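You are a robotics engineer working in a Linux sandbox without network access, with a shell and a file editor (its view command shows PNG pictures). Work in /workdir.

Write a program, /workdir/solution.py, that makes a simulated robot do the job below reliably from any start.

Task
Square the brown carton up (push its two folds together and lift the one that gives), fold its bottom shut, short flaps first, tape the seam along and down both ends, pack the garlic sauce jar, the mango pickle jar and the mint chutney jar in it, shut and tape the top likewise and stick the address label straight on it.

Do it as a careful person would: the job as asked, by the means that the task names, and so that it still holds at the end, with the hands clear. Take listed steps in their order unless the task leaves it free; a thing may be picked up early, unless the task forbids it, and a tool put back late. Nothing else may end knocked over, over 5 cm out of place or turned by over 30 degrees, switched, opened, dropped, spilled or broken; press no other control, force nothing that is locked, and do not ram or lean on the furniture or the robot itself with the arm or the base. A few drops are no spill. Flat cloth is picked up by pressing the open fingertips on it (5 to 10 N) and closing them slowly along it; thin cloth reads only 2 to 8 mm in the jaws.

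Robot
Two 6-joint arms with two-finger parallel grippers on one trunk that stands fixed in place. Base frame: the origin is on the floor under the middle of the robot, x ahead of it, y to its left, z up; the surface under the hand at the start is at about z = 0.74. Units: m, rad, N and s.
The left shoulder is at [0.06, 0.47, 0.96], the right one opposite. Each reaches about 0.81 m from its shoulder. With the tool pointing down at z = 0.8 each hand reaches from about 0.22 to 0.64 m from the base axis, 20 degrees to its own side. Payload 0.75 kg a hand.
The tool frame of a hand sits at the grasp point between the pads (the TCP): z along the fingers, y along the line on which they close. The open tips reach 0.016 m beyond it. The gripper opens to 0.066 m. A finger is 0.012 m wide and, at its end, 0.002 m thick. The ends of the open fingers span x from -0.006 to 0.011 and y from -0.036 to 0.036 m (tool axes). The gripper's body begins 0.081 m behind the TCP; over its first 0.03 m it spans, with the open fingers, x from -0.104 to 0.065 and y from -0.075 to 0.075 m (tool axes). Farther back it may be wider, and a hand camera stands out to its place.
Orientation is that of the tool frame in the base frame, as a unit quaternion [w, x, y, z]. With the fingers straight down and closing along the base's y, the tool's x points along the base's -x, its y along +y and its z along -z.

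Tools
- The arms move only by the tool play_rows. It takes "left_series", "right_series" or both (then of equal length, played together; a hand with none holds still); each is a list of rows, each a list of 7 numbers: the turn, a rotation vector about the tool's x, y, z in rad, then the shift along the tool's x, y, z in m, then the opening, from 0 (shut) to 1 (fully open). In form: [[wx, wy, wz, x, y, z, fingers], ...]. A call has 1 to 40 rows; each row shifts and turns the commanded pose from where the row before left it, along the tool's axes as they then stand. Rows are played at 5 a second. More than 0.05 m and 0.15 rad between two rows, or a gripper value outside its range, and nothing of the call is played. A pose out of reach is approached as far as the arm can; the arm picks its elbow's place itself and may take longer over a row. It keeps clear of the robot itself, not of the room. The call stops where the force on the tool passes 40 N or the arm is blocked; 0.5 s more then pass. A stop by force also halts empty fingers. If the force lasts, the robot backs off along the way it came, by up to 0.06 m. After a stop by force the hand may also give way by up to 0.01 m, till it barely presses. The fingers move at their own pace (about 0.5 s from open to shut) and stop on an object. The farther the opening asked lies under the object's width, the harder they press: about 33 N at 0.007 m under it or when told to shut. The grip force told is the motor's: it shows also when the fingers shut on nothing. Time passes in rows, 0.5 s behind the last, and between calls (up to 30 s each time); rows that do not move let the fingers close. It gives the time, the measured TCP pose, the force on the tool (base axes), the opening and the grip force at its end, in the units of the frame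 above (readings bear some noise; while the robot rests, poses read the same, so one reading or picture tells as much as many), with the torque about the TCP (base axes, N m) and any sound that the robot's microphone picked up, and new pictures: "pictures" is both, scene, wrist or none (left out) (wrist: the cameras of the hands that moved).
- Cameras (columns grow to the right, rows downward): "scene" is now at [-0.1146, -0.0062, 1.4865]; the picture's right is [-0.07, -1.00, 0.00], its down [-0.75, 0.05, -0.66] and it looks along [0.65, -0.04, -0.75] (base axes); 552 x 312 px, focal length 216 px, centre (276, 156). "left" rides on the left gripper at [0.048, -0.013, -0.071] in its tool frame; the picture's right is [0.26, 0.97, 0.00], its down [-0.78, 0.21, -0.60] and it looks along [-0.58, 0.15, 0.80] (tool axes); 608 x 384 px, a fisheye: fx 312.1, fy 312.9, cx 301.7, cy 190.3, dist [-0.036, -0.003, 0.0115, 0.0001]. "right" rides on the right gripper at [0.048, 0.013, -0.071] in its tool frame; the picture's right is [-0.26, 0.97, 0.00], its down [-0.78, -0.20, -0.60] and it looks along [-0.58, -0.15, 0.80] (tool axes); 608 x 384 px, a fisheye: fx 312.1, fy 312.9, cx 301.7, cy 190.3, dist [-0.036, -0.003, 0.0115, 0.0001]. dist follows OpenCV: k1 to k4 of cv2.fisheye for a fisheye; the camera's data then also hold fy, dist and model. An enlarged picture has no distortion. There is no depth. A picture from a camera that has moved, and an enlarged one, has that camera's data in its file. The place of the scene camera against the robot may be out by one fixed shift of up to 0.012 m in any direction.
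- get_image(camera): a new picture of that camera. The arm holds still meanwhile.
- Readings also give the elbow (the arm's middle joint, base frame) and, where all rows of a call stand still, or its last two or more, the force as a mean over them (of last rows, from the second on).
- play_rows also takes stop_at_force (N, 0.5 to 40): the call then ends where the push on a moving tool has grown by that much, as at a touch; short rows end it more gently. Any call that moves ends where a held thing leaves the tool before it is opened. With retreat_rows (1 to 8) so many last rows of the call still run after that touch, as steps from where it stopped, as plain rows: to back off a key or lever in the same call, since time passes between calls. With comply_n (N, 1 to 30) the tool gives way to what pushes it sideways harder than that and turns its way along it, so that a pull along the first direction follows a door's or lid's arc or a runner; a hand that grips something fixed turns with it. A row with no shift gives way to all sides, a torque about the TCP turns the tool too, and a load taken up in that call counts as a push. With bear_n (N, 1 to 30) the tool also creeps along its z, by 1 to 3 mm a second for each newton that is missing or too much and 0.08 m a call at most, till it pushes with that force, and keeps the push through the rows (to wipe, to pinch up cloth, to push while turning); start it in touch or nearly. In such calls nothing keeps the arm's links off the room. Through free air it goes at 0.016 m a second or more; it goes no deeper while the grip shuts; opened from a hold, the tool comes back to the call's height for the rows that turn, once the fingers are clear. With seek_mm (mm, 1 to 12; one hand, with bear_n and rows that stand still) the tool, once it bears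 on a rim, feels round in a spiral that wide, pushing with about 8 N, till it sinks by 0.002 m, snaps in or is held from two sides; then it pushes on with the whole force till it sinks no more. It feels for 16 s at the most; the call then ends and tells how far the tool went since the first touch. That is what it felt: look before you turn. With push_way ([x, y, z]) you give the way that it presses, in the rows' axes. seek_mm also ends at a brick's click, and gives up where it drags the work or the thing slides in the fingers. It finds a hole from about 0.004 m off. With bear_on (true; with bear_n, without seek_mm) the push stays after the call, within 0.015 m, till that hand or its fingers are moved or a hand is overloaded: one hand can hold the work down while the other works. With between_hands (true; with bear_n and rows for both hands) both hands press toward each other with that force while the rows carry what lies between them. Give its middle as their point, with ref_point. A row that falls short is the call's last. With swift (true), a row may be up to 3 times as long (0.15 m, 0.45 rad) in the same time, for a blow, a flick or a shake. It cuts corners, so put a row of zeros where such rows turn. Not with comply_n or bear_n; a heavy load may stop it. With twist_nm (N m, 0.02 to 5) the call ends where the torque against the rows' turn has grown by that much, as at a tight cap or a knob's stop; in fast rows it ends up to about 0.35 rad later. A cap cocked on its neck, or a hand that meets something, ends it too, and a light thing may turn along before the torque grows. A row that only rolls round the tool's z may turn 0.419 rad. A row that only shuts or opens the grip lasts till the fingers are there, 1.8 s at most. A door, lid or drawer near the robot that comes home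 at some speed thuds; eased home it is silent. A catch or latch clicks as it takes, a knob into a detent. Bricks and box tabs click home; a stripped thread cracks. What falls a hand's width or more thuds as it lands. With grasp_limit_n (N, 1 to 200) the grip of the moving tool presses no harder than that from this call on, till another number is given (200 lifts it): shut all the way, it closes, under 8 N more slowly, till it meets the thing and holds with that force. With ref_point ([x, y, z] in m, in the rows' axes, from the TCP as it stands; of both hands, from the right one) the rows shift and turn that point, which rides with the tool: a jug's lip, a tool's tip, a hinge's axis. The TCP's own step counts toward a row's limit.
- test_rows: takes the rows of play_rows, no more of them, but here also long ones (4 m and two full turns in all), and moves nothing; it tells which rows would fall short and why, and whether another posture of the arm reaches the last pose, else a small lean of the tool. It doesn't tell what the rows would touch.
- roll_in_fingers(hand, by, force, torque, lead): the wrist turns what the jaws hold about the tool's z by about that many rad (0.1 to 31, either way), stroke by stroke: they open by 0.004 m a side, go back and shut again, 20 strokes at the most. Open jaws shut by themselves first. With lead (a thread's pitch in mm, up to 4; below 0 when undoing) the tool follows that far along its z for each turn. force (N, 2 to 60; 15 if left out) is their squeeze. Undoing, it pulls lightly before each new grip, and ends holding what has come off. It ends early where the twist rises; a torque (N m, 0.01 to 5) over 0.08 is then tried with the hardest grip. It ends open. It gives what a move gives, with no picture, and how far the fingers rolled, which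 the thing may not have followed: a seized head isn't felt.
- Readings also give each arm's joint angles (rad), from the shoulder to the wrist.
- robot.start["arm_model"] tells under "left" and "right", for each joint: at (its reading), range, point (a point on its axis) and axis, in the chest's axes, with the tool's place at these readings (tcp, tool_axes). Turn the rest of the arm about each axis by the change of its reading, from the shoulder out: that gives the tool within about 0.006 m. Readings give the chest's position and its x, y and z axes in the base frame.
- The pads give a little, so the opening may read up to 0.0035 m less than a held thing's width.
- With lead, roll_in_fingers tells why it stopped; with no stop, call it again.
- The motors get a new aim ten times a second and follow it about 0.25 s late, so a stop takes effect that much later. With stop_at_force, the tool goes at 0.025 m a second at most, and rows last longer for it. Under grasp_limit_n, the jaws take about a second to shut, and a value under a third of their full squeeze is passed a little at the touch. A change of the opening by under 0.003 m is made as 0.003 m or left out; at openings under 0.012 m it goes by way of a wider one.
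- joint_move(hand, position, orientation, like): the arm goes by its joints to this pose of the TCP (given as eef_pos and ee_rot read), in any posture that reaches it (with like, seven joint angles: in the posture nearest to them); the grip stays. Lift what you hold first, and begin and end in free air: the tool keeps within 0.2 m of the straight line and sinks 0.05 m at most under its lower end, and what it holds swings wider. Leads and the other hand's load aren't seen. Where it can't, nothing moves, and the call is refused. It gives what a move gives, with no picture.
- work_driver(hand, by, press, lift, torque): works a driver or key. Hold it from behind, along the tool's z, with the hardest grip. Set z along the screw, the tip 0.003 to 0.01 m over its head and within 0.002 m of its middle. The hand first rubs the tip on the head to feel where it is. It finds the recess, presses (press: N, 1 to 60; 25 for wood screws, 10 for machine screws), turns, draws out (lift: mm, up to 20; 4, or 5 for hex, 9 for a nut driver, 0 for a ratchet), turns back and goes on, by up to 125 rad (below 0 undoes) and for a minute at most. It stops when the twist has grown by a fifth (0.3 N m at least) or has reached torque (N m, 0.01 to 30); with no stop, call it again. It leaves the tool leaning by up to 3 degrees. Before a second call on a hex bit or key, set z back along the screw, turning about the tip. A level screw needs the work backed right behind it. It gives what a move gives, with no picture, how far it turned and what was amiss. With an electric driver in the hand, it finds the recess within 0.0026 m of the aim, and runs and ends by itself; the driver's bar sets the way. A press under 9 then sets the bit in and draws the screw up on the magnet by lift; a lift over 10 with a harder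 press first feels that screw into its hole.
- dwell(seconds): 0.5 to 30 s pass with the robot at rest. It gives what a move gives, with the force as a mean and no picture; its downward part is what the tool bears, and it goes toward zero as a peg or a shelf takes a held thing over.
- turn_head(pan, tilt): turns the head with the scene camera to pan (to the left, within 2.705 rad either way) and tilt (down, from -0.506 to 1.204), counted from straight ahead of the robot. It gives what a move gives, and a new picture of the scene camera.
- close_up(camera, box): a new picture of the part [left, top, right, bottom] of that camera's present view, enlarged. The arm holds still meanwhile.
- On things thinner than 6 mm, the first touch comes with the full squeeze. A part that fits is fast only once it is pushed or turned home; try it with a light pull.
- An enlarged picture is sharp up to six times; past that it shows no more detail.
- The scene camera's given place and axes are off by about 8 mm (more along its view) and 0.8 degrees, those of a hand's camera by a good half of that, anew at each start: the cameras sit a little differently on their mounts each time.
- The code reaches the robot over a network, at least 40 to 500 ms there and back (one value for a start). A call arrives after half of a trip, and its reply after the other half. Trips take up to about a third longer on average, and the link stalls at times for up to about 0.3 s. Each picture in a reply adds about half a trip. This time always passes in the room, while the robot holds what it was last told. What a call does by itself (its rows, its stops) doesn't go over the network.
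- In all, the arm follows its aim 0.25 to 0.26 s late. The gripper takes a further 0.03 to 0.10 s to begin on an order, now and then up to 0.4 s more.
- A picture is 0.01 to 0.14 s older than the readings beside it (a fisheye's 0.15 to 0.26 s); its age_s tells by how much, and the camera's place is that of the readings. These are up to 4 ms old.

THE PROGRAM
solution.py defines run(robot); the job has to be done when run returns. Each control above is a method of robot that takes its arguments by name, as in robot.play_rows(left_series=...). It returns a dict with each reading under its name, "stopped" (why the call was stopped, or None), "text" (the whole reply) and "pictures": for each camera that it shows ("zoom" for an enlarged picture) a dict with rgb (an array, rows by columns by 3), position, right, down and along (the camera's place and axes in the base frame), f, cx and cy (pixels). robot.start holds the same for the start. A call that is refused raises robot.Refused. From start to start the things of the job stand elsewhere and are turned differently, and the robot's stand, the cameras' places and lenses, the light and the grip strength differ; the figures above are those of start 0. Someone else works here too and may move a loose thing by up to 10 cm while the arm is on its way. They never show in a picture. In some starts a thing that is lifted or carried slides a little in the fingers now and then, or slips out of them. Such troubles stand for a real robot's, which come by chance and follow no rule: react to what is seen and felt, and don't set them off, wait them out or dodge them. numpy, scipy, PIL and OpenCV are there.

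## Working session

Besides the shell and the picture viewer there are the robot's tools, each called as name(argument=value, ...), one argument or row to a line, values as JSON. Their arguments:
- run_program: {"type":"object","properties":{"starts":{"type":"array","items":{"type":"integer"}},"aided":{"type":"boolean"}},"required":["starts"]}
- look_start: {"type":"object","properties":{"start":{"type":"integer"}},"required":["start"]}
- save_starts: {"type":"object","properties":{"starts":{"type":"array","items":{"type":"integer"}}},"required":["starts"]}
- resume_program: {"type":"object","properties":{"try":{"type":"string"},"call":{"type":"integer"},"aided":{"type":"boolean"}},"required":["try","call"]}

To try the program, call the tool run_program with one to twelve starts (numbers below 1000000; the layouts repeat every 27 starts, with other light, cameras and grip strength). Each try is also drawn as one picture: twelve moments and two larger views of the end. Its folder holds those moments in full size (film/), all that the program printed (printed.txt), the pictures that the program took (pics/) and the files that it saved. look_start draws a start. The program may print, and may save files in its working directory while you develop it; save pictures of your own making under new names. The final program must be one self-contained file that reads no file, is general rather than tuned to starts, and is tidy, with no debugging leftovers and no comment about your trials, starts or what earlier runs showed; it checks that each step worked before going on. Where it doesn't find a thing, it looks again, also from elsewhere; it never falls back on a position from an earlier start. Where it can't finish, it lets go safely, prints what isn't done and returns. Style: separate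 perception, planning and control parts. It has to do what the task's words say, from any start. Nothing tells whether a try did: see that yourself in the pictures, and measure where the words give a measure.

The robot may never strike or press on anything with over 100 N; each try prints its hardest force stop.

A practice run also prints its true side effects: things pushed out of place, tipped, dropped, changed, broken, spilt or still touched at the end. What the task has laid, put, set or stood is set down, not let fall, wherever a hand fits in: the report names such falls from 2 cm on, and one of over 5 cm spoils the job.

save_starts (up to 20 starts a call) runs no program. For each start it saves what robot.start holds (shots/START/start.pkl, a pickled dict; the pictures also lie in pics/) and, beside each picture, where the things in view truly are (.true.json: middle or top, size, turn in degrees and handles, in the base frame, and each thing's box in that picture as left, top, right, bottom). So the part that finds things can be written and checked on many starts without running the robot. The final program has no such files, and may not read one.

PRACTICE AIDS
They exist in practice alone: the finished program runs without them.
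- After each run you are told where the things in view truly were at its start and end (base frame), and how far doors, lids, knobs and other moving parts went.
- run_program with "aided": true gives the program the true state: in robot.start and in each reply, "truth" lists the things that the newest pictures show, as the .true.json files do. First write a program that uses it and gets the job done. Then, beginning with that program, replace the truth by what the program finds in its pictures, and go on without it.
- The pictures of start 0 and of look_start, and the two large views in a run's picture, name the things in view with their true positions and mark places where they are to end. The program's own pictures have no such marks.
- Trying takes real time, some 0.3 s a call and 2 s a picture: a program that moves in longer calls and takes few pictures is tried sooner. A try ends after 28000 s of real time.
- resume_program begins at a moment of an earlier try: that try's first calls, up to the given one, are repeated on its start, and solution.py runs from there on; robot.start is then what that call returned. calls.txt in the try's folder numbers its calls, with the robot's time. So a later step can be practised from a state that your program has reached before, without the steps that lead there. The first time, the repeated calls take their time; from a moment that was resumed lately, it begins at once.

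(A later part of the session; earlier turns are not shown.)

```bash
cd /workdir; cat src/c_space.py; sed -n 1,300p src/d_plan.py
```

```text
from a_geometry import *

# ======================================================================
# Planning: free space
# ======================================================================

TABLE = 0.74
HOME = {"left": pose([0.25, 0.42, 1.08], axes(lean(X, 10), x=-X)), "right": pose([0.25, -0.42, 1.08], axes(lean(X, 10), x=-X))}


class Block:
    """A box that the arms keep clear of."""

    def __init__(self, T, size):
        self.T, self.half = T, np.asarray(size, float) / 2

    def distance(self, points):
        d = np.abs((points - self.T[:3, 3]) @ self.T[:3, :3]) - self.half
        return np.linalg.norm(np.maximum(d, 0), axis=1) + np.minimum(d.max(axis=1), 0)


class Post(Block):
    """An upright cylinder that the arms keep clear of."""

    def __init__(self, foot, radius, height):
        super().__init__(pose(foot + Z * height / 2, np.eye(3)), [2 * radius, 2 * radius, height])

    def distance(self, points):
        p = points - self.T[:3, 3]
        d = np.column_stack([np.hypot(p[:, 0], p[:, 1]), np.abs(p[:, 2])]) - self.half[1:]
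        return np.linalg.norm(np.maximum(d, 0), axis=1) + np.minimum(d.max(axis=1), 0)


def standing(middle, yaw, size):
    """A block that stands on the table."""
    return Block(pose([middle[0], middle[1], TABLE + size[2] / 2], rot(Z, yaw)), size)


PLATFORM = Block(pose([-0.125, 0, 0.7], np.eye(3)), [0.6, 1.24, 0.28])
TABLE_TOP = Block(pose([0.7, 0, TABLE - 0.1], np.eye(3)), [1.1, 3.0, 0.2])

FINGER_BALLS = np.array([[0.0, 0.001, 0.010, 0.006], [0.0, 0.005, -0.006, 0.011], [0.0, 0.017, -0.064, 0.016]]
                        + [[s * x, y, z, 0.012] for s in (-1, 1) for x, y, z in ((0.009, 0.012, -0.027), (0.016, 0.017, -0.05))])
HAND_BALLS = np.array([[0, y, -0.088, 0.02] for y in (-0.04, -0.013, 0.013, 0.04)]
                      + [[x, y, -0.087, 0.013] for x in (-0.009, 0.009) for y in (-0.064, 0.064)]
                      + [[0.052, y, -0.081, 0.013] for y in (-0.013, 0.013)]
                      + [[x, y, z, 0.015] for x, z in ((-0.094, -0.11), (-0.075, -0.121)) for y in (-0.009, 0.009)]
                      + [[-0.045, 0, -0.128, 0.016], [-0.005, 0, -0.118, 0.028], [0, 0, -0.16, 0.032], [0, 0, -0.2, 0.04]])
FINGERS = 2 * len(FINGER_BALLS)


def hand_balls(T, opening, load=None):
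    """Balls (x, y, z, radius) that fill a hand at this pose, the fingers first, and what it holds."""
    finger = FINGER_BALLS + [0, opening * JAW / 2, 0, 0]
    balls = np.vstack([finger, finger * [1, -1, 1, 1], HAND_BALLS] + ([] if load is None else [load]))
    return np.column_stack([apply(T, balls[:, :3]), balls[:, 3]])


def arm_balls(hand, q, opening, load=None):
    elbow, wrist, T = links(hand, q)
    t = np.linspace(0, 1, 7)[:, None]
    line = np.vstack([wrist + t[1:] * (elbow - wrist), elbow + t[1:5] * (SHOULDER[hand] - elbow)])
    return np.vstack([hand_balls(T, opening, load), np.column_stack([line, np.full(len(line), 0.038)])])


def room_gap(balls, blocks):
    return min((float((b.distance(balls[:, :3]) - balls[:, 3]).min()) for b in blocks), default=1.0)


def ball_gap(a, b):
    return float((np.linalg.norm(a[:, None, :3] - b[:, :3], axis=2) - a[:, 3:] - b[:, 3]).min())


def own_gap(hand, balls):
    """How far a hand and its load are from the platform and from the foot and upper part of their own arm."""
    foot = np.array([[*(SHOULDER[hand] - k * Z), r] for k, r in ((0, 0.06), (0.07, 0.08))])
    return min(room_gap(balls, [PLATFORM]), ball_gap(balls[:-10], np.vstack([foot, balls[-3:]])))


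def ease(hand, q):
    """How far a posture is from the arm's limits, in rad: joint ends, full stretch and a straight wrist."""
    return min((q - JOINT_LOW).min(), (JOINT_HIGH - q).min(), (q[2] - 0.42) * 0.7, abs(q[4]) * 0.7)


def joint_paths(hand, poses):
    """The unbroken joint paths through a list of poses, one for each way of the wrist."""
    found = []
    for q in postures(hand, poses[0]):
        path = [q]
        for T in poses[1:]:
            q = inverse(hand, T, path[-1])
            if q is None or np.abs(q - path[-1]).max() > 1.2:
                break
            path.append(q)
        if len(path) == len(poses) and all(within_limits(q) for q in path):
            found.append(path)
    return found


def between(a, b, step=0.08):
    n = int(np.abs((b - a) * [1.5, 1.5, 1, 0.6, 0.6, 0.4]).max() / step) + 2
    return [a + (b - a) * t for t in np.linspace(0, 1, n)]


def find_route(start, goal, gap, wanted=0.03):
    """Joint angles to pass on the way to a goal so that gap(q) stays near what is wanted or what the ends allow."""
    ends = [(q, min(gap(q), wanted)) for q in (start, goal)]

    def free(a, b):
        for q in between(a, b):
            needed = min(wanted, *(g + 0.03 * np.abs(q - e).max() for e, g in ends)) - 0.004
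            if gap(q) < needed:
                return False
        return True

    if free(start, goal):
        return [goal]
    rng = np.random.default_rng(0)
    trees = [[[start]], [[goal]]]
    for turn in range(600):
        grown, other = trees[turn % 2], trees[1 - turn % 2]
        mix = rng.uniform()
        q = start * mix + goal * (1 - mix) + [0, -0.3, -0.1, 0, 0, 0] + rng.normal(size=6) * (0.2 + turn / 600)
        q = np.clip(q, JOINT_LOW + 0.1, JOINT_HIGH - 0.1)
        branch = min(grown, key=lambda b: np.abs(b[-1] - q).sum() + 0.5 * len(b))
        if gap(q) < wanted or not free(branch[-1], q):
            continue
        grown.append(branch + [q])
        for rest in sorted(other, key=lambda b: np.abs(b[-1] - q).sum() + 0.5 * len(b))[:2]:
            if free(q, rest[-1]):
                route = grown[-1] + rest[::-1]
                return (route if turn % 2 == 0 else route[::-1])[1:]
    raise Trouble("there is no free way for the arm")
from c_space import *

# ======================================================================
# Planning: the carton and the tape gun
# ======================================================================

HINGE_LONG, HINGE_SHORT, CARD = 0.21, 0.14, 0.0037
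HALF = np.array([HINGE_LONG / 2 + CARD, HINGE_SHORT / 2 + CARD, 0.0505])
FLAP, SLOT = 0.0705, 0.003
FAR, RIGHT, NEAR, LEFT = range(4)
OUTWARD = (Y, X, -Y, -X)
SKIN = np.array([p for p in itertools.product(*(np.linspace(-1, 1, n) for n in (13, 7, 9))) if np.abs(p).max() == 1])
OPEN, AJAR, SHUT = (0, 0, 0, 0), (45, 88, 45, 88), (90, 90, 90, 90)


class Carton:
    """The carton's pose, the angle between its walls and the fold angles of its flaps, by side.

    Its frame lies in the middle of its walls, x along it to the right. The upper flaps are those at +z."""

    def __init__(self, K, lower=OPEN, upper=OPEN, square=90.0):
        self.K, self.lower, self.upper, self.square = K, lower, upper, square

    def but(self, **changes):
        return Carton(**{**vars(self), **changes})

    def panels(self):
        """Poses and half sizes of the four walls, the lower flaps and the upper flaps."""
        e = HINGE_SHORT / 2 * heading(-self.square)
        corners = [-e - X * HINGE_LONG / 2, -e + X * HINGE_LONG / 2, e + X * HINGE_LONG / 2, e - X * HINGE_LONG / 2]
        poses, halves = np.tile(np.eye(4), (12, 1, 1)), np.zeros((12, 3))
        for i in range(4):
            a, b = corners[i], corners[(i + 1) % 4]
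            length = np.linalg.norm(b - a)
            along = (b - a) / length
            out = np.array([-along[1], along[0], 0])
            middle, height = (a + b) / 2 + out * CARD / 2, HALF[2] - CARD * (i % 2)
            poses[i, :3], halves[i] = np.column_stack([along, out, Z, middle]), [length / 2, CARD / 2, height]
            for k, end, angles in ((4, -1, self.lower), (8, 1, self.upper)):
                t = np.radians(angles[i])
                up, face = end * Z * np.cos(t) - out * np.sin(t), out * np.cos(t) + end * Z * np.sin(t)
                poses[k + i, :3] = np.column_stack([along * end, face, up, middle + end * height * Z + up * FLAP / 2])
                halves[k + i] = [length / 2 - SLOT, CARD / 2, FLAP / 2]
        return self.K @ poses, halves

    def block(self):
        """One block round all of it."""
        corners = self.but(K=np.eye(4)).corners().reshape(-1, 3)
        low, high = corners.min(axis=0), corners.max(axis=0)
        return Block(self.K @ pose((low + high) / 2, np.eye(3)), high - low)

    def room(self, blocks):
        """How far it is from these blocks."""
        block = self.block()
        return min(float(b.distance(apply(block.T, SKIN * block.half)).min()) for b in blocks)

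    def blocks(self):
        """A block for the walls and the lower flaps, and one for each upper flap that stands up."""
        poses, halves = self.panels()
        return [self.but(upper=SHUT).block()] + [Block(T, 2 * h) for T, h, a in zip(poses[8:], halves[8:], self.upper) if a < 80]

    def corners(self):
        """The corners of each panel."""
        poses, halves = self.panels()
        return np.einsum("nij,nkj->nki", poses[:, :3, :3], CORNERS * halves[:, None]) + poses[:, None, :3, 3]

    def rested(self):
        """The carton raised or lowered till it rests on the table."""
        return self.but(K=shifted(self.K, (TABLE - self.corners()[..., 2].min()) * Z))

    def placed(self, middle, yaw, roll=0.0):
        """The carton at rest at this place, rolled about its length from standing."""
        return self.but(K=pose([middle[0], middle[1], 0], rot(Z, yaw) @ rot(X, roll))).rested()

    def folded(self, side, angle):
        return self.but(upper=[angle if i == side else a for i, a in enumerate(self.upper)])

    def stands(self):
        return self.K[2, 2] > 0.7

    def flat(self):
        return self.square < 12

    def middle(self):
        return self.K[:3, 3]

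    def turned_over(self):
        """The same carton, told from its other end."""
        lower, upper = ([a[NEAR], a[RIGHT], a[FAR], a[LEFT]] for a in (self.upper, self.lower))
        return Carton(self.K @ pose([0, 0, 0], rot(X, 180)), lower, upper, 180 - self.square)

    def upright(self):
        return self.turned_over() if self.K[2, 2] < -0.7 else self

    def yaw(self):
        return yaw_of(self.K[:3, 0])

    def path_to(self, goal, roll=0.0, height=0.13):
        """The carton's states as it is slid to a goal or, with a roll about its length, lifted, rolled and set down."""
        start, yaw = self.K, (goal.yaw() - self.yaw() + 180) % 360 - 180
        path = []
        for t in np.linspace(0, 1, int(max(abs(roll) / 15, abs(yaw) / 12, apart(start, goal.K)[0] / 0.04, 1)) + 2):
            state = self.but(K=pose(start[:3, 3] * (1 - t) + goal.K[:3, 3] * t, rot(Z, yaw * t) @ start[:3, :3] @ rot(X, roll * t)))
            if roll:
                state.K[2, 3] = max(state.rested().K[2, 3] + 0.02, TABLE + height)
            path.append(state)
        return [self] + path + [goal] if roll else path


def lying_flat(middle, yaw, square=2.0):
    """The carton as it lies on a long wall, with this angle between its walls."""
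    return Carton(np.eye(4), square=square).placed(middle, yaw, -90)


# The gun's frame lies in its middle: x from the handle to the nose, z from its side plate to its roll.
ROLLER, GUN_WEIGHT = np.array([0.1415, -0.0505, 0.0]), 4.5
GUN_BALLS = np.array([[0.035 + 0.03 * np.cos(t), 0.008 + 0.03 * np.sin(t), 0, 0.031] for t in np.radians(np.arange(0, 360, 60))]
                     + [[0.1415, -0.0505, z, 0.014] for z in (-0.016, 0.016)] + [[0.105, -0.035, z, 0.02] for z in (-0.012, 0.012)]
                     + [[x, -0.017, 0, 0.018] for x in (-0.05, -0.08, -0.11, -0.14)])
GUN_GRIP, GUN_HEIGHT = pose([-0.04, -0.017, -0.007], axes(lean(X, 35), y=-Y)), TABLE + 0.029


def gun_blocks(gun):
    """Blocks round the roll, the handle and the nose of the gun as it lies."""
    yaw = yaw_of(gun[:3, 0])
    return [Post(apply(gun, [0.035, 0.008, TABLE - GUN_HEIGHT]), 0.056, 0.052), standing(apply(gun, [-0.088, -0.017, 0]), yaw, [0.13, 0.022, 0.046]),
            standing(apply(gun, [0.115, -0.04, 0]), yaw, [0.08, 0.045, 0.058])]


JAR_RADIUS, JAR_HEIGHT = 0.024, 0.066
JAR_BALLS = np.array([[0, 0, z, JAR_RADIUS] for z in (0.018, 0.046)])


def jar_grip(slant):
    """The tool's pose over a jar's foot when it holds the lid."""
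    return put([0, 0, 0.008], (JAR_HEIGHT - 0.014) * Z, axes(lean(-X, slant), x=X))


def jar_post(foot):
    return Post(foot, JAR_RADIUS, JAR_HEIGHT)


def held_balls(grip, balls):
    return np.column_stack([apply(np.linalg.inv(grip), balls[:, :3]), balls[:, 3]])


# ======================================================================
# Planning: the hands' ways
# ======================================================================

class Way:
    """A joint path for one hand and how good it is: 1 with room and ease to spare, under 0 if it cannot be taken."""

    def __init__(self, hand, poses, path, opening, load, merit, note):
        self.hand, self.poses, self.path, self.merit, self.note = hand, poses, path, merit, note
        self.grips = list(np.broadcast_to(opening, len(poses)))
        self.balls = [arm_balls(hand, q, g, load) for q, g in zip(path, self.grips)]


def find_ways(hand, choices, opening, blocks, work=None, load=None, tight=None):
    """Ways for (poses, cost, note) choices, the best first.

    For each pose, work holds blocks that only fingers and load may touch, and tight holds blocks that the fingers pass closely."""
    ways = []
    for poses, cost, note in choices:
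        for path in joint_paths(hand, poses):
            merit = min(min(ease(hand, q) for q in path) / 0.25, 1.0)
            if merit < 0:
                continue
            way = Way(hand, poses, path, opening, load, merit, note)
            gaps = [room_gap(np.vstack(way.balls), blocks)] + [own_gap(hand, b) for b in way.balls]
            for i, balls in enumerate(way.balls):
                gaps.append(0.01 + room_gap(balls[FINGERS:FINGERS + len(HAND_BALLS)], [TABLE_TOP] + (work[i] if work else [])))
                gaps.append(3 * room_gap(balls[:FINGERS], tight[i] if tight else []))
            way.merit = min(merit, min(gaps) / 0.03)
            if way.merit > 0:
                way.merit -= cost
                ways.append(way)
    return best_first(ways)


def best_first(ways):
    return sorted(ways, key=lambda w: -w.merit)


def best_way(ways, what):
    if not ways:
        raise Trouble(f"no hand finds a way to {what}")
    return ways[0]


def best_pair(choices, most=12):
    """Of pairs of lists of left and right ways, the best two ways that keep the arms apart when they are taken in step."""
    best = None
    for a, b in itertools.chain(*(itertools.product(lefts[:most], rights[:most]) for lefts, rights in choices)):
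        merit = min(a.merit, b.merit) + 0.2 * max(a.merit, b.merit)
        if best is None or merit > best[0]:
            gap = min(ball_gap(p, q) for p, q in zip(a.balls, b.balls))
            merit += min(gap / 0.03 - 1, 0)
            if gap > 0 and (best is None or merit > best[0]):
                best = (merit, a, b)
    if best is None:
        raise Trouble("the hands find no way round the carton")
    return best[1:]


def way_beside(ways, balls):
    """The best of these ways that keeps clear of the other arm's balls."""
    for way in ways:
        way.merit += min(ball_gap(np.vstack(way.balls), balls) / 0.03 - 1, 0)
    ways = [way for way in best_first(ways) if ball_gap(np.vstack(way.balls), balls) > 0.005]
    if not ways:
        raise Trouble("the hands are in each other's way")
    return ways[0]


class Tube:
    """Hand poses for squaring the lying carton up. Its frame lies on the table at the left fold, with x toward the right one."""

    TIPS = {"left": np.array([-0.006, 0, TIP]), "right": np.array([0, -JAW / 2, TIP])}
    # The angle between the walls and the squeeze, as the right fold is lifted till the carton gives.
    LIFT = ((3.5, 0.01), (5, 0.018), (6.5, 0.026), (8.7, 0.033), (11, 0.04), (15, 0.046), (20, 0.048), (26, 0.046), (32, 0.04))
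    # The angle, the lower wall's rise, the squeeze, the lowest hinge's share of a shift to the right and its lift: past square and back.
    BEND = ((45, 6, 0.014, 0, 0.004), (70, 22, 0.006, 0.25, 0.01), (95, 30, 0.005, 0.6, 0.01), (123, 36, 0.008, 0.9, 0.01), (137, 38, 0.008, 0.9, 0.01))
    EASE = ((125, 30, 0.008, 0.9, 0.01), (110, 15, 0.005, 1, 0.002), (104, 6, 0.003, 1, 0), (98, 4, 0.003, 1, 0), (92, 4, 0.003, 1, 0),
            (86, 3, 0.003, 1, 0), (80, 3, 0.003, 1, 0), (72, 3, 0.003, 1, 0))

    def __init__(self, carton, aside, shift):
        fold = apply(carton.panels()[0][FAR], [-HINGE_LONG / 2, 0, aside])
        self.T, self.shift, self.slack = pose([fold[0], fold[1], TABLE], rot(Z, carton.yaw())), shift, np.zeros(3)

    def left(self, point, slant=12):
        return self.T @ put(self.TIPS["left"], point, axes(lean(X, slant), x=-X))

    def right(self, point, slant=25):
        return self.T @ put(self.TIPS["right"], point, axes(lean(-X, slant), y=-X))

    @staticmethod
    def right_fold(square, rise=0.0):
        """Where the right fold is from the lowest hinge."""
        return HINGE_SHORT * rot(Y, rise - square) @ X + CARD * Z

    def align(self, left_tip, right_tip, square):
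        """Take over where the fingertips are felt to be when they touch the folds."""
        self.T = pose(left_tip, rot(Z, yaw_of(right_tip - left_tip)))
        self.slack = apply(np.linalg.inv(self.T), right_tip) - HINGE_LONG * X - self.right_fold(square)

    def hands(self, square, rise, squeeze, share=0.0, lift=0.0):
        """The poses of both hands as they squeeze the folds together."""
        hinge = np.array([HINGE_LONG + share * self.shift, 0, lift])
        a, c = hinge - HINGE_LONG * rot(Y, rise) @ X, hinge + self.right_fold(square, rise)
        c = c + (squeeze - self.slack[0]) * unit(a - c) + self.slack[2] * Z
        return self.left(a, max(12, 0.45 * square - 4 if rise else 0, square - rise - 36)), self.right(c, max(25, rise + 19))

    def beside(self, height):
        """The poses of both hands outside the folds of the flat carton."""
        return self.left([-0.012, 0, height + 0.002]), self.right([HINGE_LONG + HINGE_SHORT + 0.012, 0, height])

    def outcomes(self, carton):
        """The states that the carton may be left in."""
        fold = apply(self.T, HINGE_LONG / 2 * X) + carton.K[:3, 2] * ((carton.middle() - self.T[:3, 3]) @ carton.K[:3, 2])
        return [lying_flat(fold + self.T[:3, 0] * (shift + HINGE_SHORT / 2 * np.cos(np.radians(square))), carton.yaw(), square)
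                for square, shift in ((86, self.shift + 0.01), (55, self.shift / 2), (28, 0.01), (2, 0.01))]

    def leave(self):
        left, right = self.hands(*self.EASE[-1])
        u = self.T[:3, 0]
        return [(shifted(left, -0.02 * u + 0.005 * Z), shifted(right, 0.03 * u + 0.03 * Z)), (shifted(left, -0.03 * u + 0.16 * Z), shifted(right, 0.06 * u + 0.1 * Z))]


def plan_squaring(carton, blocks):
    """The ways of both hands for squaring the carton up; their note is the tube."""
    pairs = []
    for aside, shift in itertools.product((0.0, -0.018, 0.018, -0.032, 0.032), (0.08, 0.05, 0.11)):
        tube = Tube(carton, aside, shift)
        keys = [tube.hands(*key) for key in ((11, 0, 0.02),) + tube.BEND + tube.EASE]
        poses = zip(*[tube.beside(0.17), tube.beside(0.004)] + keys + tube.leave())
        cost = 4 * abs(aside) + 3 * abs(shift - 0.08)
        pairs.append([find_ways(hand, [(list(p), cost, tube)], opening, blocks) for hand, p, opening in zip(HANDS, poses, (0.4, 1.0))])
        if all(ways and ways[0].merit > 0.6 for ways in pairs[-1]):
            break
    return best_pair(pairs)


def plan_sliding(path, blocks):
    """Ways for sliding the flat carton along under the open fingertips of one hand."""
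    ways = []
    for hand in HANDS:
        choices = []
        for turn in range(0, 360, 45):
            poses = [put([0, 0, TIP], c.middle() + 0.005 * Z, rot(Z, c.yaw() + turn) @ axes(-Z, x=X)) for c in path]
            choices.append(([shifted(poses[0], 0.06 * Z)] + poses + [shifted(poses[-1], 0.06 * Z)], 0.0, turn))
        ways += find_ways(hand, choices, 1.0, blocks)
    return best_first(ways)


def on_end_wall(carton, side, spot, R, gap):
    normal = side * carton.K[:3, 0]
    return put([0, 0, TIP], apply(carton.K, [side * HALF[0], *spot]) + normal * (gap + 0.006 * abs(R[:, 0] @ normal)), R)
```

```bash
cd /workdir; sed -n 301,714p src/d_plan.py
```

```text
def squeeze_steps(path):
    """The carton's state and the fingertips' distance from it as the hands come, carry it and leave."""
    return list(zip([path[0]] * 2 + path + [path[-1]] * 2, [0.03, 0.01] + [0.0] * len(path) + [0.01, 0.03]))


def plan_roll(path, blocks):
    """Ways for rolling the carton between its end walls: open fingertips, square to one wall, turn it, and shut ones are its pivot."""
    steps, spot = squeeze_steps(path), (-0.028, 0.006)
    work = [c.blocks() for c, _ in steps]
    turners, pivots = [], []
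    for hand, side in zip(HANDS, (-1, 1)):
        turning, resting = [], []
        for turn, tilt in itertools.product(range(0, 360, 45), (-8, 0, 8)):
            R = axes(-side * X, x=Z) @ rot(Z, turn) @ rot(Y, tilt)
            turning.append(([on_end_wall(c, side, spot, c.K[:3, :3] @ R, gap) for c, gap in steps], 0.02 * abs(tilt), (turn, tilt)))
        for tilt, turn, flip in itertools.product((45, 60), (-60, -30, 0, 30, 60), (1, -1)):
            R = axes(rot(X, turn) @ lean(-side * X, 90 - tilt), x=flip * X)
            resting.append(([on_end_wall(c, side, spot, rot(Z, c.yaw()) @ R, gap) for c, gap in steps], 0.002 * (abs(turn) + tilt - 45), (tilt, turn, flip)))
        turners.append(find_ways(hand, turning, 0.8, blocks, work))
        pivots.append(find_ways(hand, resting, 0.0, blocks, work))
    return best_pair([(turners[0], pivots[1]), (pivots[0], turners[1])])


def plan_pinch(path, flaps, asides, blocks):
    """Ways for moving the carton by one of these flaps, told by their panels, pinched so far from its middle."""
    states, ways = [path[0]] + path + [path[-1]], []
    panels = [c.panels() for c in states]
    for hand, flap in itertools.product(HANDS, flaps):
        choices = []
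        for slant, flip, aside in itertools.product(range(-60, 61, 15), (1, -1), asides):
            R = axes(rot(Y, slant) @ -Z, y=flip * Y)
            G = put([0, 0, TIP], [-aside * np.sign(R[0, 2] + 1e-6), 0, FLAP / 2 - 0.026], R)
            back = shifted(G, 0.045 * Z + 0.02 * (Z - R[:, 2]) * (aside > 0))
            holds = [back] + [G] * len(path) + [back]
            choices.append(([poses[flap] @ T for (poses, _), T in zip(panels, holds)], 0.003 * abs(slant) + aside, (flap, slant, flip, aside)))
        others = [[Block(T, 2 * h) for i, (T, h) in enumerate(zip(*p)) if i != flap] for p in panels]
        ways += find_ways(hand, choices, 0.45, blocks, [c.blocks() for c in states], tight=others)
    return best_first(ways)


def plan_jar(hand, foot, slant, blocks, beside=()):
    """Ways down to a jar that stands, or is to stand, on this spot, beside other jars."""
    choices = []
    for turn in range(0, 360, 15):
        T = pose(foot, rot(Z, turn)) @ jar_grip(slant)
        choices.append(([shifted(T, 0.09 * Z), T], 0.001 * abs(rot_log(T[:3, :3].T @ axes(-Z, x=SHOULDER[hand] - foot))[2]), turn))
    return find_ways(hand, choices, 1.0, blocks, [list(beside)] * 2, tight=[beside] * 2)


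def plan_packing(carton, blocks, spot=None, held_at=None):
    """The right hand's ways down to three spots in the carton, or to one of them. Near the ends, the jar is tipped to make room for the hand."""
    poses, halves = carton.panels()
    walls = [Block(poses[i], 2 * halves[i]) for i in (0, 1, 2, 3, 8, 9, 10, 11)]
    ways, packed = [], []
    for i, (x, y, side) in enumerate(((0.0, 0.034, -1), (0.05, 0.033, 1), (-0.05, 0.033, 1))):
        foot, choices = np.array([x, side * y, CARD * (1.5 if x else 0.5) - HALF[2]]), []
        slants = () if spot not in (i, None) else (held_at,) if held_at else (16, 20, 24)
        for turn, slant, tip in itertools.product((20, 25, 30) if x else (-20, -10, 0, 10, 20), slants, (6, 10) if x else (0,)):
            J = carton.K @ pose(foot, rot(Y, -tip * np.sign(x)) @ rot(Z, -side * (90 + turn * (np.sign(x) or 1))))
            T = J @ jar_grip(slant)
            room = min(room_gap(hand_balls(shifted(T, h * Z), 0.9), walls) for h in (0, 0.02, 0.04, 0.06))
            choices.append(([shifted(T, h * Z) for h in (0.19, 0.1, 0.0)], 0.01 * tip - 100 * room, (slant, apply(carton.K, foot), round(room, 4), turn, tip)))
        ways += find_ways("right", choices, 0.9, blocks, [packed] * 3, tight=[packed] * 3)[:1]
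        packed = packed + [jar_post(apply(carton.K, foot))]
    if len(ways) < (3 if spot is None else 1):
        raise Trouble("the hand cannot reach into the carton")
    return ways


def plan_relay(spots, slant, blocks):
    """Of these spots, a free one where the left hand can stand a jar and the right hand can take it at this slant."""
    spots = [p for p in spots if room_gap(np.array([[*(p + 0.02 * Z), JAR_RADIUS]]), blocks) > 0.03]
    best = (0.0, None)
    for p in sorted(spots, key=lambda p: max(np.linalg.norm(p - s) for s in SHOULDER.values()))[:25]:
        best = max(best, (merit_of(lambda: plan_jar("left", p, 20, blocks)[:1], lambda: plan_jar("right", p, slant, blocks)[:1]), p), key=lambda b: b[0])
        if best[0] > 0.7:
            break
    if best[1] is None:
        raise Trouble("there is no spot where a jar can change hands")
    return best[1]


class Lid:
    """Hand poses for work on the upper end of the standing carton. Its frame lies in the middle of the rim."""

    # The tape's track: the roller's place along and over the lid, the handle's rise, and the push along and upward.
    STROKE = ([(0.155, 0.03, 115, 0, 0), (0.135, -0.048, 122, 0, 0)]
              + [(0.1207, z, 122 - 50 * (z + 0.048), -5, 0) for z in (-0.048, -0.028, -0.008)]
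              + [(0.13, 0.005, 112, 0, 0), (0.122, 0.03, 100, 0, 0), (0.099, 0.028, 85, 0, 0)]
              + [(x, 0.014, 64 + 210 * x, 0, -7.5 - 10 * x) for x in np.linspace(0.099, -0.099, 11)]
              + [(-0.108, 0.014, 42, 0, -5), (-0.118, 0.018, 36, 0, 0), (-0.132, 0.01, 28, 0, 0), (-0.132, -0.006, 28, 0, 0),
                 (-0.1207, -0.006, 28, 5, 0), (-0.128, -0.008, 28, 0, 0), (-0.128, -0.024, 28, 0, 0),
                 (-0.1207, -0.026, 28, 5, 0), (-0.1207, -0.046, 28, 5, 0), (-0.135, -0.044, 34, 0, 0), (-0.17, 0.05, 50, 0, 0)])
    FIRST, TACKED, CROSSED, OVER = 2, 12, 19, 23
    CELLS = (2, 3, 4, *range(8, 19), 23, 26, 27)

    def __init__(self, carton, half_turn=False):
        self.carton = carton.but(K=carton.K @ pose([0, 0, 0], rot(Z, 180 * half_turn)))
        self.T = self.carton.K @ pose(HALF[2] * Z, np.eye(3))

    def blocks(self, angles):
        return self.carton.but(upper=angles).blocks()

    @staticmethod
    def on_flap(side, angle, radius):
        """A point on the outer face of a flap that is folded by this angle, and the face's normal."""
        out, t = OUTWARD[side], np.radians(angle)
        hinge = out * (HALF[1 - side % 2] - CARD / 2) - Z * CARD * (side % 2)
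        normal = out * np.cos(t) + Z * np.sin(t)
        return hinge + radius * (Z * np.cos(t) - out * np.sin(t)) + normal * CARD / 2, normal

    def touch(self, point, normal, R, finger=0.0):
        return self.T @ put([0, finger, TIP], point + normal * 0.006 * abs(R[:, 0] @ normal), R)

    def fold(self, side, angles, flip, last, radius=0.052):
        """Fingertips that lead a flap through these angles, always nearly square to it, from a pose clear of it."""
        out, poses = OUTWARD[side], []
        for angle, gap in [(angles[0], 0.04)] + [(a, 0.0) for a in angles]:
            point, normal = self.on_flap(side, angle, radius)
            poses.append(self.touch(point + gap * normal, normal, axes(lean(-out, np.interp(angle, [0, 60, 90], [78, 30, last])), x=flip * out)))
        return poses

    def hook(self, flip, rise):
        """Poses, openings and flap angles as one finger holds the right flap down and the other starts the far flap over it."""
        keys = [((0.064, 0.028, 0.1), (0.09, 0.122), 14, 0), ((0.064, 0.028, 0.03), (0.09, 0.052), 14, 0),
                ((0.064, 0.028, -0.008), (0.09, 0.014), 14, 0), ((0.064, 0.026, -0.009), (0.072, 0.031), 14, 0),
                ((0.064, 0.016, -0.011), (0.053, 0.03), 8, 25), ((0.064, 0.006, -0.013), (0.031, 0.027), 0, 48),
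                ((0.064, 0.014, -0.003), (0.06, 0.036), 0, 20), ((0.066, 0.012, 0.02), (0.068, 0.05), 0, 20), ((0.075, 0.008, 0.11), (0.064, 0.14), 0, 20)]
        poses, grips = [], []
        for inner, outer, yaw, _ in keys:
            z = lean(-heading(yaw), 90 - rise)
            span = np.r_[0, np.subtract(outer, inner[1:])]
            span[0] = -(span @ z) / z[0]
            gap = min(np.linalg.norm(span), JAW)
            poses.append(self.T @ put([0, -flip * gap / 2, TIP], inner, axes(z, y=flip * span)))
            grips.append(gap / JAW)
        return poses, grips, [key[3] for key in keys]

    def shut(self, flip, rise, yaw):
        """Poses and flap angles as the shut fingers, coming from the right, lead the far flap down and leave it."""
        R = axes(lean(-heading(yaw), 90 - rise), y=flip * rot(Z, yaw) @ Y)
        poses, angles = [], (25, 25, 40, 55, 70, 85, 100, 55)
        for angle, gap in zip(angles, (0.04, 0.012, 0, 0, 0, 0, 0, 0.05)):
            point, normal = self.on_flap(FAR, angle, 0.054)
            poses.append(self.touch(point + gap * normal + X * 0.012 * (angle / 90) ** 2, normal, R))
        return poses, angles

    def holds(self, spots, turns, above):
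        """Choices of open fingertips over and on the lid, leaning this many degrees round from its length."""
        choices = []
        for (x, y), turn, slant, flip in itertools.product(spots, turns, (25, 40, 50, 60), (1, -1)):
            R = axes(lean(heading(turn), slant), y=flip * heading(turn + 90))
            choices.append(([self.touch(np.array([x, y, CARD / 2 + h]), Z, R) for h in (above, 0.0)], 0.005 * slant, (x, y, turn, slant, flip)))
        return choices

    def stroke(self, grip):
        """Poses of the hand that leads the gun up the right wall, over the lid and down the left wall, and the roller's pushes."""
        poses, pushes = [], []
        for x, z, rise, along, up in self.STROKE:
            gun = put(ROLLER, [x, 0, z], rot(Y, rise) @ np.column_stack([X, Z, -Y]))
            poses.append(self.T @ gun @ grip)
            pushes.append(self.T[:3, :3] @ [along, 0, up])
        return poses, pushes


def plan_gun(gun, grip, blocks):
    """The right hand's way down to the gun's handle; a little askew where the wrist would be at its end."""
    choices = []
    for askew in (0, -4, 4, -8, 8, -12, 12):
        T = gun @ grip
        T = turned(T, rot(Z, askew), T[:3, 3])
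        above = turned(T, rot(gun[:3, 1], -18), T[:3, 3])
        choices.append(([shifted(above, 0.11 * Z), shifted(T, 0.03 * Z), T], 0.03 * abs(askew), askew))
    return best_way(find_ways("right", choices, 0.75, blocks), "the tape gun's place")


def plan_gun_aside(gun, blocks):
    """A place for the gun that is farther from the carton."""
    places = [pose([x, min(gun[1, 3] - 0.06, -0.535), GUN_HEIGHT], rot(Z, yaw)) for x in (0.42, 0.45) for yaw in (-10, 0, 10)]
    return max(places, key=lambda T: merit_of(lambda: [plan_gun(T, GUN_GRIP, blocks)]))


def plan_shorts(carton, blocks):
    """Ways for folding both short flaps down and leaving them."""
    lid, angles = Lid(carton), (0, 15, 30, 45, 60, 75, 90, 102, 75, 55)
    work = [lid.blocks((0, a, 0, a)) for a in (0, *angles, 55)]
    ways = []
    for hand, side in zip(HANDS, (LEFT, RIGHT)):
        strokes = {note: lid.fold(side, angles, *note) for note in itertools.product((1, -1), (15, 24))}
        choices = [(poses + [shifted(poses[-1], 0.08 * Z)], 0.02 * (note[1] - 15), note) for note, poses in strokes.items()]
        ways.append(find_ways(hand, choices, 0.8, blocks, work))
    return best_pair([ways])


def plan_hooks(carton, blocks):
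    """Ways for starting both long flaps over the short ones."""
    ways = []
    for hand in HANDS:
        lid, found = Lid(carton, hand == "left"), []
        for flip, rise in itertools.product((1, -1), (33, 38, 43)):
            poses, grips, angles = lid.hook(flip, rise)
            work = [lid.blocks((a, 60 if i < 2 else 90, a, 90)) for i, a in enumerate(angles)]
            found += find_ways(hand, [(poses, 0.01 * (rise - 33), (flip, rise))], grips, blocks, work)
        ways.append(best_first(found))
    return best_pair([ways])


def plan_longs(carton, blocks):
    """Ways for folding both long flaps down and leaving them."""
    ways = []
    for hand in HANDS:
        lid, found = Lid(carton, hand == "left"), []
        for note in itertools.product((1, -1), (35, 45), (0, 15, 30)):
            poses, angles = lid.shut(*note)
            found += find_ways(hand, [(poses, 0.005 * abs(note[2] - 20), note)], 0.0, blocks, [lid.blocks((a, 90, a, 90)) for a in angles])
        ways.append(best_first(found))
    return best_pair([ways])


def plan_taping(carton, grip, blocks):
    """The gun hand's way, and the other hand's ways for holding the flaps shut at first and the carton still at last."""
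    lid = Lid(carton)
    flat = lid.blocks(SHUT)
    strokes = find_ways("right", [(lid.stroke(grip)[0], 0, None)], 0.33, blocks, [flat] * len(lid.STROKE), held_balls(grip, GUN_BALLS))
    stroke = best_way(strokes, "lead the gun over the carton")
    first = [(p, cost + 0.01 * abs(note[2]), note) for p, cost, note in lid.holds([(-0.035, 0), (-0.06, 0)], (-15, 0, 15), 0.09)]
    last = lid.holds([(x, y) for x in (-0.04, 0.0, 0.03) for y in (0.02, 0.05)], (-110, -90, -70, -50), 0.04)
    return (stroke, way_beside(find_ways("left", first, 1.0, blocks, [flat] * 2), np.vstack(stroke.balls[:lid.TACKED])),
            way_beside(find_ways("left", last, 1.0, blocks, [flat] * 2), np.vstack(stroke.balls[lid.CROSSED - 1:])))


# The label's frame lies in its middle: x from its free end to the feeder, z out of its printed side.
LABEL = np.array([0.1, 0.062])
LABEL_PINCH = np.array([0.016 - LABEL[0] / 2, 0, 0])


def on_label(label, pitch, flip, offset=(0, 0, 0)):
    """The tool's pose with the fingertips above and under the label's free end, pointing along it and down by this pitch."""
    return label @ put([0, 0, TIP], LABEL_PINCH + offset, axes(lean(X, 90 - pitch), y=flip * Z))


def plan_peel(label, blocks):
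    """The left hand's ways to the label's free end, and up and back with it."""
    choices = []
    for pitch, flip in itertools.product((20, 26, 32), (1, -1)):
        steps = [(pitch, -0.06, 0.04), (pitch, -0.03, 0.002), (pitch, 0, 0), (pitch + 5, 0.003, 0.02), (pitch + 10, 0.006, 0.05), (pitch + 10, 0.0, 0.11)]
        choices.append(([on_label(label, p, flip, (x, 0, z)) for p, x, z in steps], 0.02 * pitch, (pitch, flip)))
    return best_way(find_ways("left", choices, 0.45, blocks), "the label")


def plan_label(carton, flip, blocks):
    """The left hand's way for laying the label on the lid and letting go, and the right hand's for pressing it on."""
    lid, best = Lid(carton), []
    flat = lid.blocks(SHUT)
    steps = ((0.006, 0.09), (0.006, 0.05), (0.005, 0.035), (0.003, 0.022), (0.001, 0.011), (0.001, 0.014), (-0.03, 0.024), (-0.06, 0.07))
    for side in (0.033, -0.033):
        place = lid.T @ pose([0, side, CARD / 2], np.eye(3))
        lays = find_ways("left", [([on_label(place, 22, flip, (x, 0, z)) for x, z in steps], 0, place)], [0] * 5 + [0.2] * 3, blocks, [flat] * len(steps))
        choices = []
        for turn, slant, way in itertools.product((90, 120, 150, 180), (15, 30), (1, -1)):
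            R = axes(lean(heading(turn), slant), x=way * heading(turn))
            spots = [(0.03, 0.05), (0.03, 0.0), (0.03, 0.012), (0.0, 0.012), (0.0, 0.0)]
            spots += [(x, h) for x, h in ((0.0, 0.012), (-0.033, 0.015), (-0.033, 0.0), (-0.033, 0.05))]
            choices.append(([lid.touch(np.array([x, side, CARD / 2 + h]), Z, R) for x, h in spots], 0.01 * slant, (turn, slant, way)))
        presses = find_ways("right", choices, 0.45, blocks, [flat] * 9)
        for lay, press in itertools.product(lays[:2], presses[:12]):
            gap = ball_gap(np.vstack(lay.balls[4:]), np.vstack(press.balls[:5]))
            best.append((min(lay.merit, press.merit, gap / 0.02), lay, press))
    merit, lay, press = max(best, key=lambda b: b[0], default=(-1, None, None))
    if merit < -0.3:
        raise Trouble("the hands find no way to put the label on")
    return lay, press


# ======================================================================
# Planning: where to put the carton
# ======================================================================

def merit_of(*plans):
    """The least merit among the ways that these plans give; -1 if one of them gives none."""
    least = 1.0
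    for plan in plans:
        try:
            least = min(least, min((way.merit for way in plan()), default=-1.0))
        except Trouble:
            least = -1.0
        if least < 0:
            break
    return least


def places_round(carton, wish, roll, blocks, edge, overhang):
    """Resting states of the carton round a wished place (x, y, yaw), each with its cost; those with room, the cheapest first."""
    found, shape = [], carton.placed((0, 0), 0, roll)
    for turn in (0, -7, 7, -14, 14, -22, 22):
        state = shape.but(K=turned(shape.K, rot(Z, wish[2] + turn), np.zeros(3)))
        block = state.block()
        skin = apply(block.T, SKIN * block.half)
        skin = skin[skin[:, 2] < TABLE + 0.02]
        for dx, dy in itertools.product(np.arange(-0.045, 0.091, 0.015), np.arange(-0.135, 0.076, 0.015)):
            middle = np.array([wish[0] + dx, wish[1] + dy, 0])
            if skin[:, 0].min() + middle[0] > edge - overhang:
                room = min(b.distance(skin + middle).min() for b in blocks)
                if room > 0.01:
                    found.append((2 * np.hypot(dx, dy) + 0.005 * abs(turn) + 5 * max(0.025 - room, 0), state.but(K=shifted(state.K, middle))))
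    return sorted(found, key=lambda place: place[0])


def best_place(places, merit, enough, most=40):
    """The first of these places that has enough merit, else the best of those tried; and its merit. Places next to poor ones are passed over."""
    tried, best = [], (-1.0, 0.0, None)
    for cost, carton in places:
        if any(value < enough - 0.15 and apart(carton.K, other.K)[0] < 0.02 and apart(carton.K, other.K)[1] < 0.15 for value, _, other in tried):
            continue
        tried.append((merit(carton), cost, carton))
        best = max(tried, key=lambda t: min(t[0], enough) - 0.2 * t[1] - (t[0] <= 0))
        if tried[-1][0] >= enough or len(tried) >= (most if best[0] > 0.5 * enough else 3 * most):
            break
    return best[2], best[0]


def path_merit(path, blocks):
    """1 if the carton passes these blocks with room to spare, under 0 if it comes against them."""
    needed = min(path[0].room(blocks) - 0.003, 0.003)
    return min((min(carton.room(blocks) for carton in path[1:]) - needed) / 0.007, 1.0)


def plan_move(carton, goal, blocks):
    """The best way, if any, for a hand that brings the carton to a goal: sliding it, or rolling it up on to its far end."""
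    path = carton.path_to(goal, 0 if carton.stands() or carton.flat() else -90)
    merit = path_merit(path, blocks)
    if merit <= 0:
        return []
    if carton.stands():
        ways = plan_pinch(path, (8 + NEAR, 8 + FAR), (0.0, 0.04, 0.08), blocks)
    else:
        ways = plan_sliding(path, blocks) if carton.flat() else plan_pinch(path, (4 + NEAR,), (0.0,), blocks)
    for way in ways:
        way.merit = min(way.merit, merit)
    return ways[:1]


class Station:
    """Where a kind of work on the carton goes well (x, y, yaw), the plans that it takes, and how far the carton may jut over the table's edge."""

    def __init__(self, wish, plans, enough, overhang, upright=True):
        self.wish, self.plans, self.enough, self.overhang, self.upright = wish, plans, enough, overhang, upright

    def merit(self, carton, blocks, edge=0.0):
        """How well the work can be done on the carton where it is."""
        if carton.stands() != self.upright or carton.corners()[..., 0].min() < edge - self.overhang - 0.012:
            return -1.0
        return merit_of(*(functools.partial(plan, carton, blocks) for plan in self.plans))

    def place(self, carton, blocks, edge):
        """The state to bring the carton to, and its merit."""
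        roll = 0 if carton.stands() else -90 if carton.flat() else 180

        def merit(goal):
            work = self.merit(goal.upright(), blocks)
            return work if work <= 0 else min(work, 2 * merit_of(lambda: plan_move(carton, goal, blocks)))

        return best_place(places_round(carton, self.wish, roll, blocks, edge, self.overhang), merit, self.enough)


def plan_raising(carton, blocks):
    """A way for standing the carton up after it has been squared where it lies."""
    tube = carton.but(square=86.0, K=shifted(carton.K, 0.015 * carton.K[:3, 0])).rested()
    return plan_pinch(tube.path_to(tube.placed(FOLDING.wish, FOLDING.wish[2], 180), -90), (4 + NEAR,), (0.0,), blocks[:1])[:1]


SQUARING = Station((0.455, -0.11, -77), (plan_squaring, plan_raising), 0.3, 0.0, upright=False)
FOLDING = Station((0.375, -0.06, -92), (plan_shorts, plan_hooks, plan_longs), 0.24, -0.005)
TAPING = Station((0.395, -0.115, -39), (lambda carton, blocks: plan_taping(carton, GUN_GRIP, blocks),), 0.45, 0.01)
PACKING = Station((0.41, -0.18, -75), (plan_packing,), 0.5, 0.01)


def plan_turning(carton, blocks, edge):
    """The state to lay the carton on its side in, so that it can then be stood on its other end."""
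    def merit(goal):
        path, upright = carton.path_to(goal, -90), goal.placed(PACKING.wish, PACKING.wish[2], 180)
        room = path_merit(path, blocks)
        return room if room <= 0 else min(room, merit_of(lambda: plan_roll(path, blocks), lambda: plan_move(goal, upright, blocks[:1])))

    goal, value = best_place(places_round(carton, (0.43, -0.14, -60), -90, blocks, edge, 0.02), merit, 0.25, 10)
    if value <= 0:
        raise Trouble("there is no room to turn the carton over")
    return goal


def plan_views(hand, mount, target, blocks, other, count=8):
    """Postures, as unlike each other as can be, in which a hand's camera looks at a target; in an order that is quick to pass."""
    rng, found = np.random.default_rng(1), []
    for _ in range(5000):
        look = rot(Z, rng.uniform(0, 360)) @ lean(X, rng.uniform(0, 55))
        along = unit(look + rng.normal(size=3) * 0.1)
        camera = pose(target - look * rng.uniform(0.24, 0.36), rot(along, rng.uniform(0, 360)) @ axes(along, x=X + 0.01 * Y))
        for q in postures(hand, camera @ np.linalg.inv(mount)):
            if ease(hand, q) > 0.15:
                balls = arm_balls(hand, q, 1.0)
                if min(room_gap(balls, blocks), own_gap(hand, balls), ball_gap(balls, other)) > 0.06:
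                    found.append(q)
        if len(found) >= 150:
            break
    if len(found) < count:
        raise Trouble(f"the {hand} hand finds no room to look at the carton")
    found, picked = np.array(found), [0]
    while len(picked) < count:
        picked.append(np.linalg.norm((found[:, None] - found[picked]) * [3, 3, 2, 1, 1.5, 0.6], axis=2).min(axis=1).argmax())
    views, left = [postures(hand, HOME[hand])[0]], list(found[picked])
    while left:
        views.append(left.pop(int(np.argmin([np.abs(q - views[-1]).sum() for q in left]))))
    return views[1:]
```

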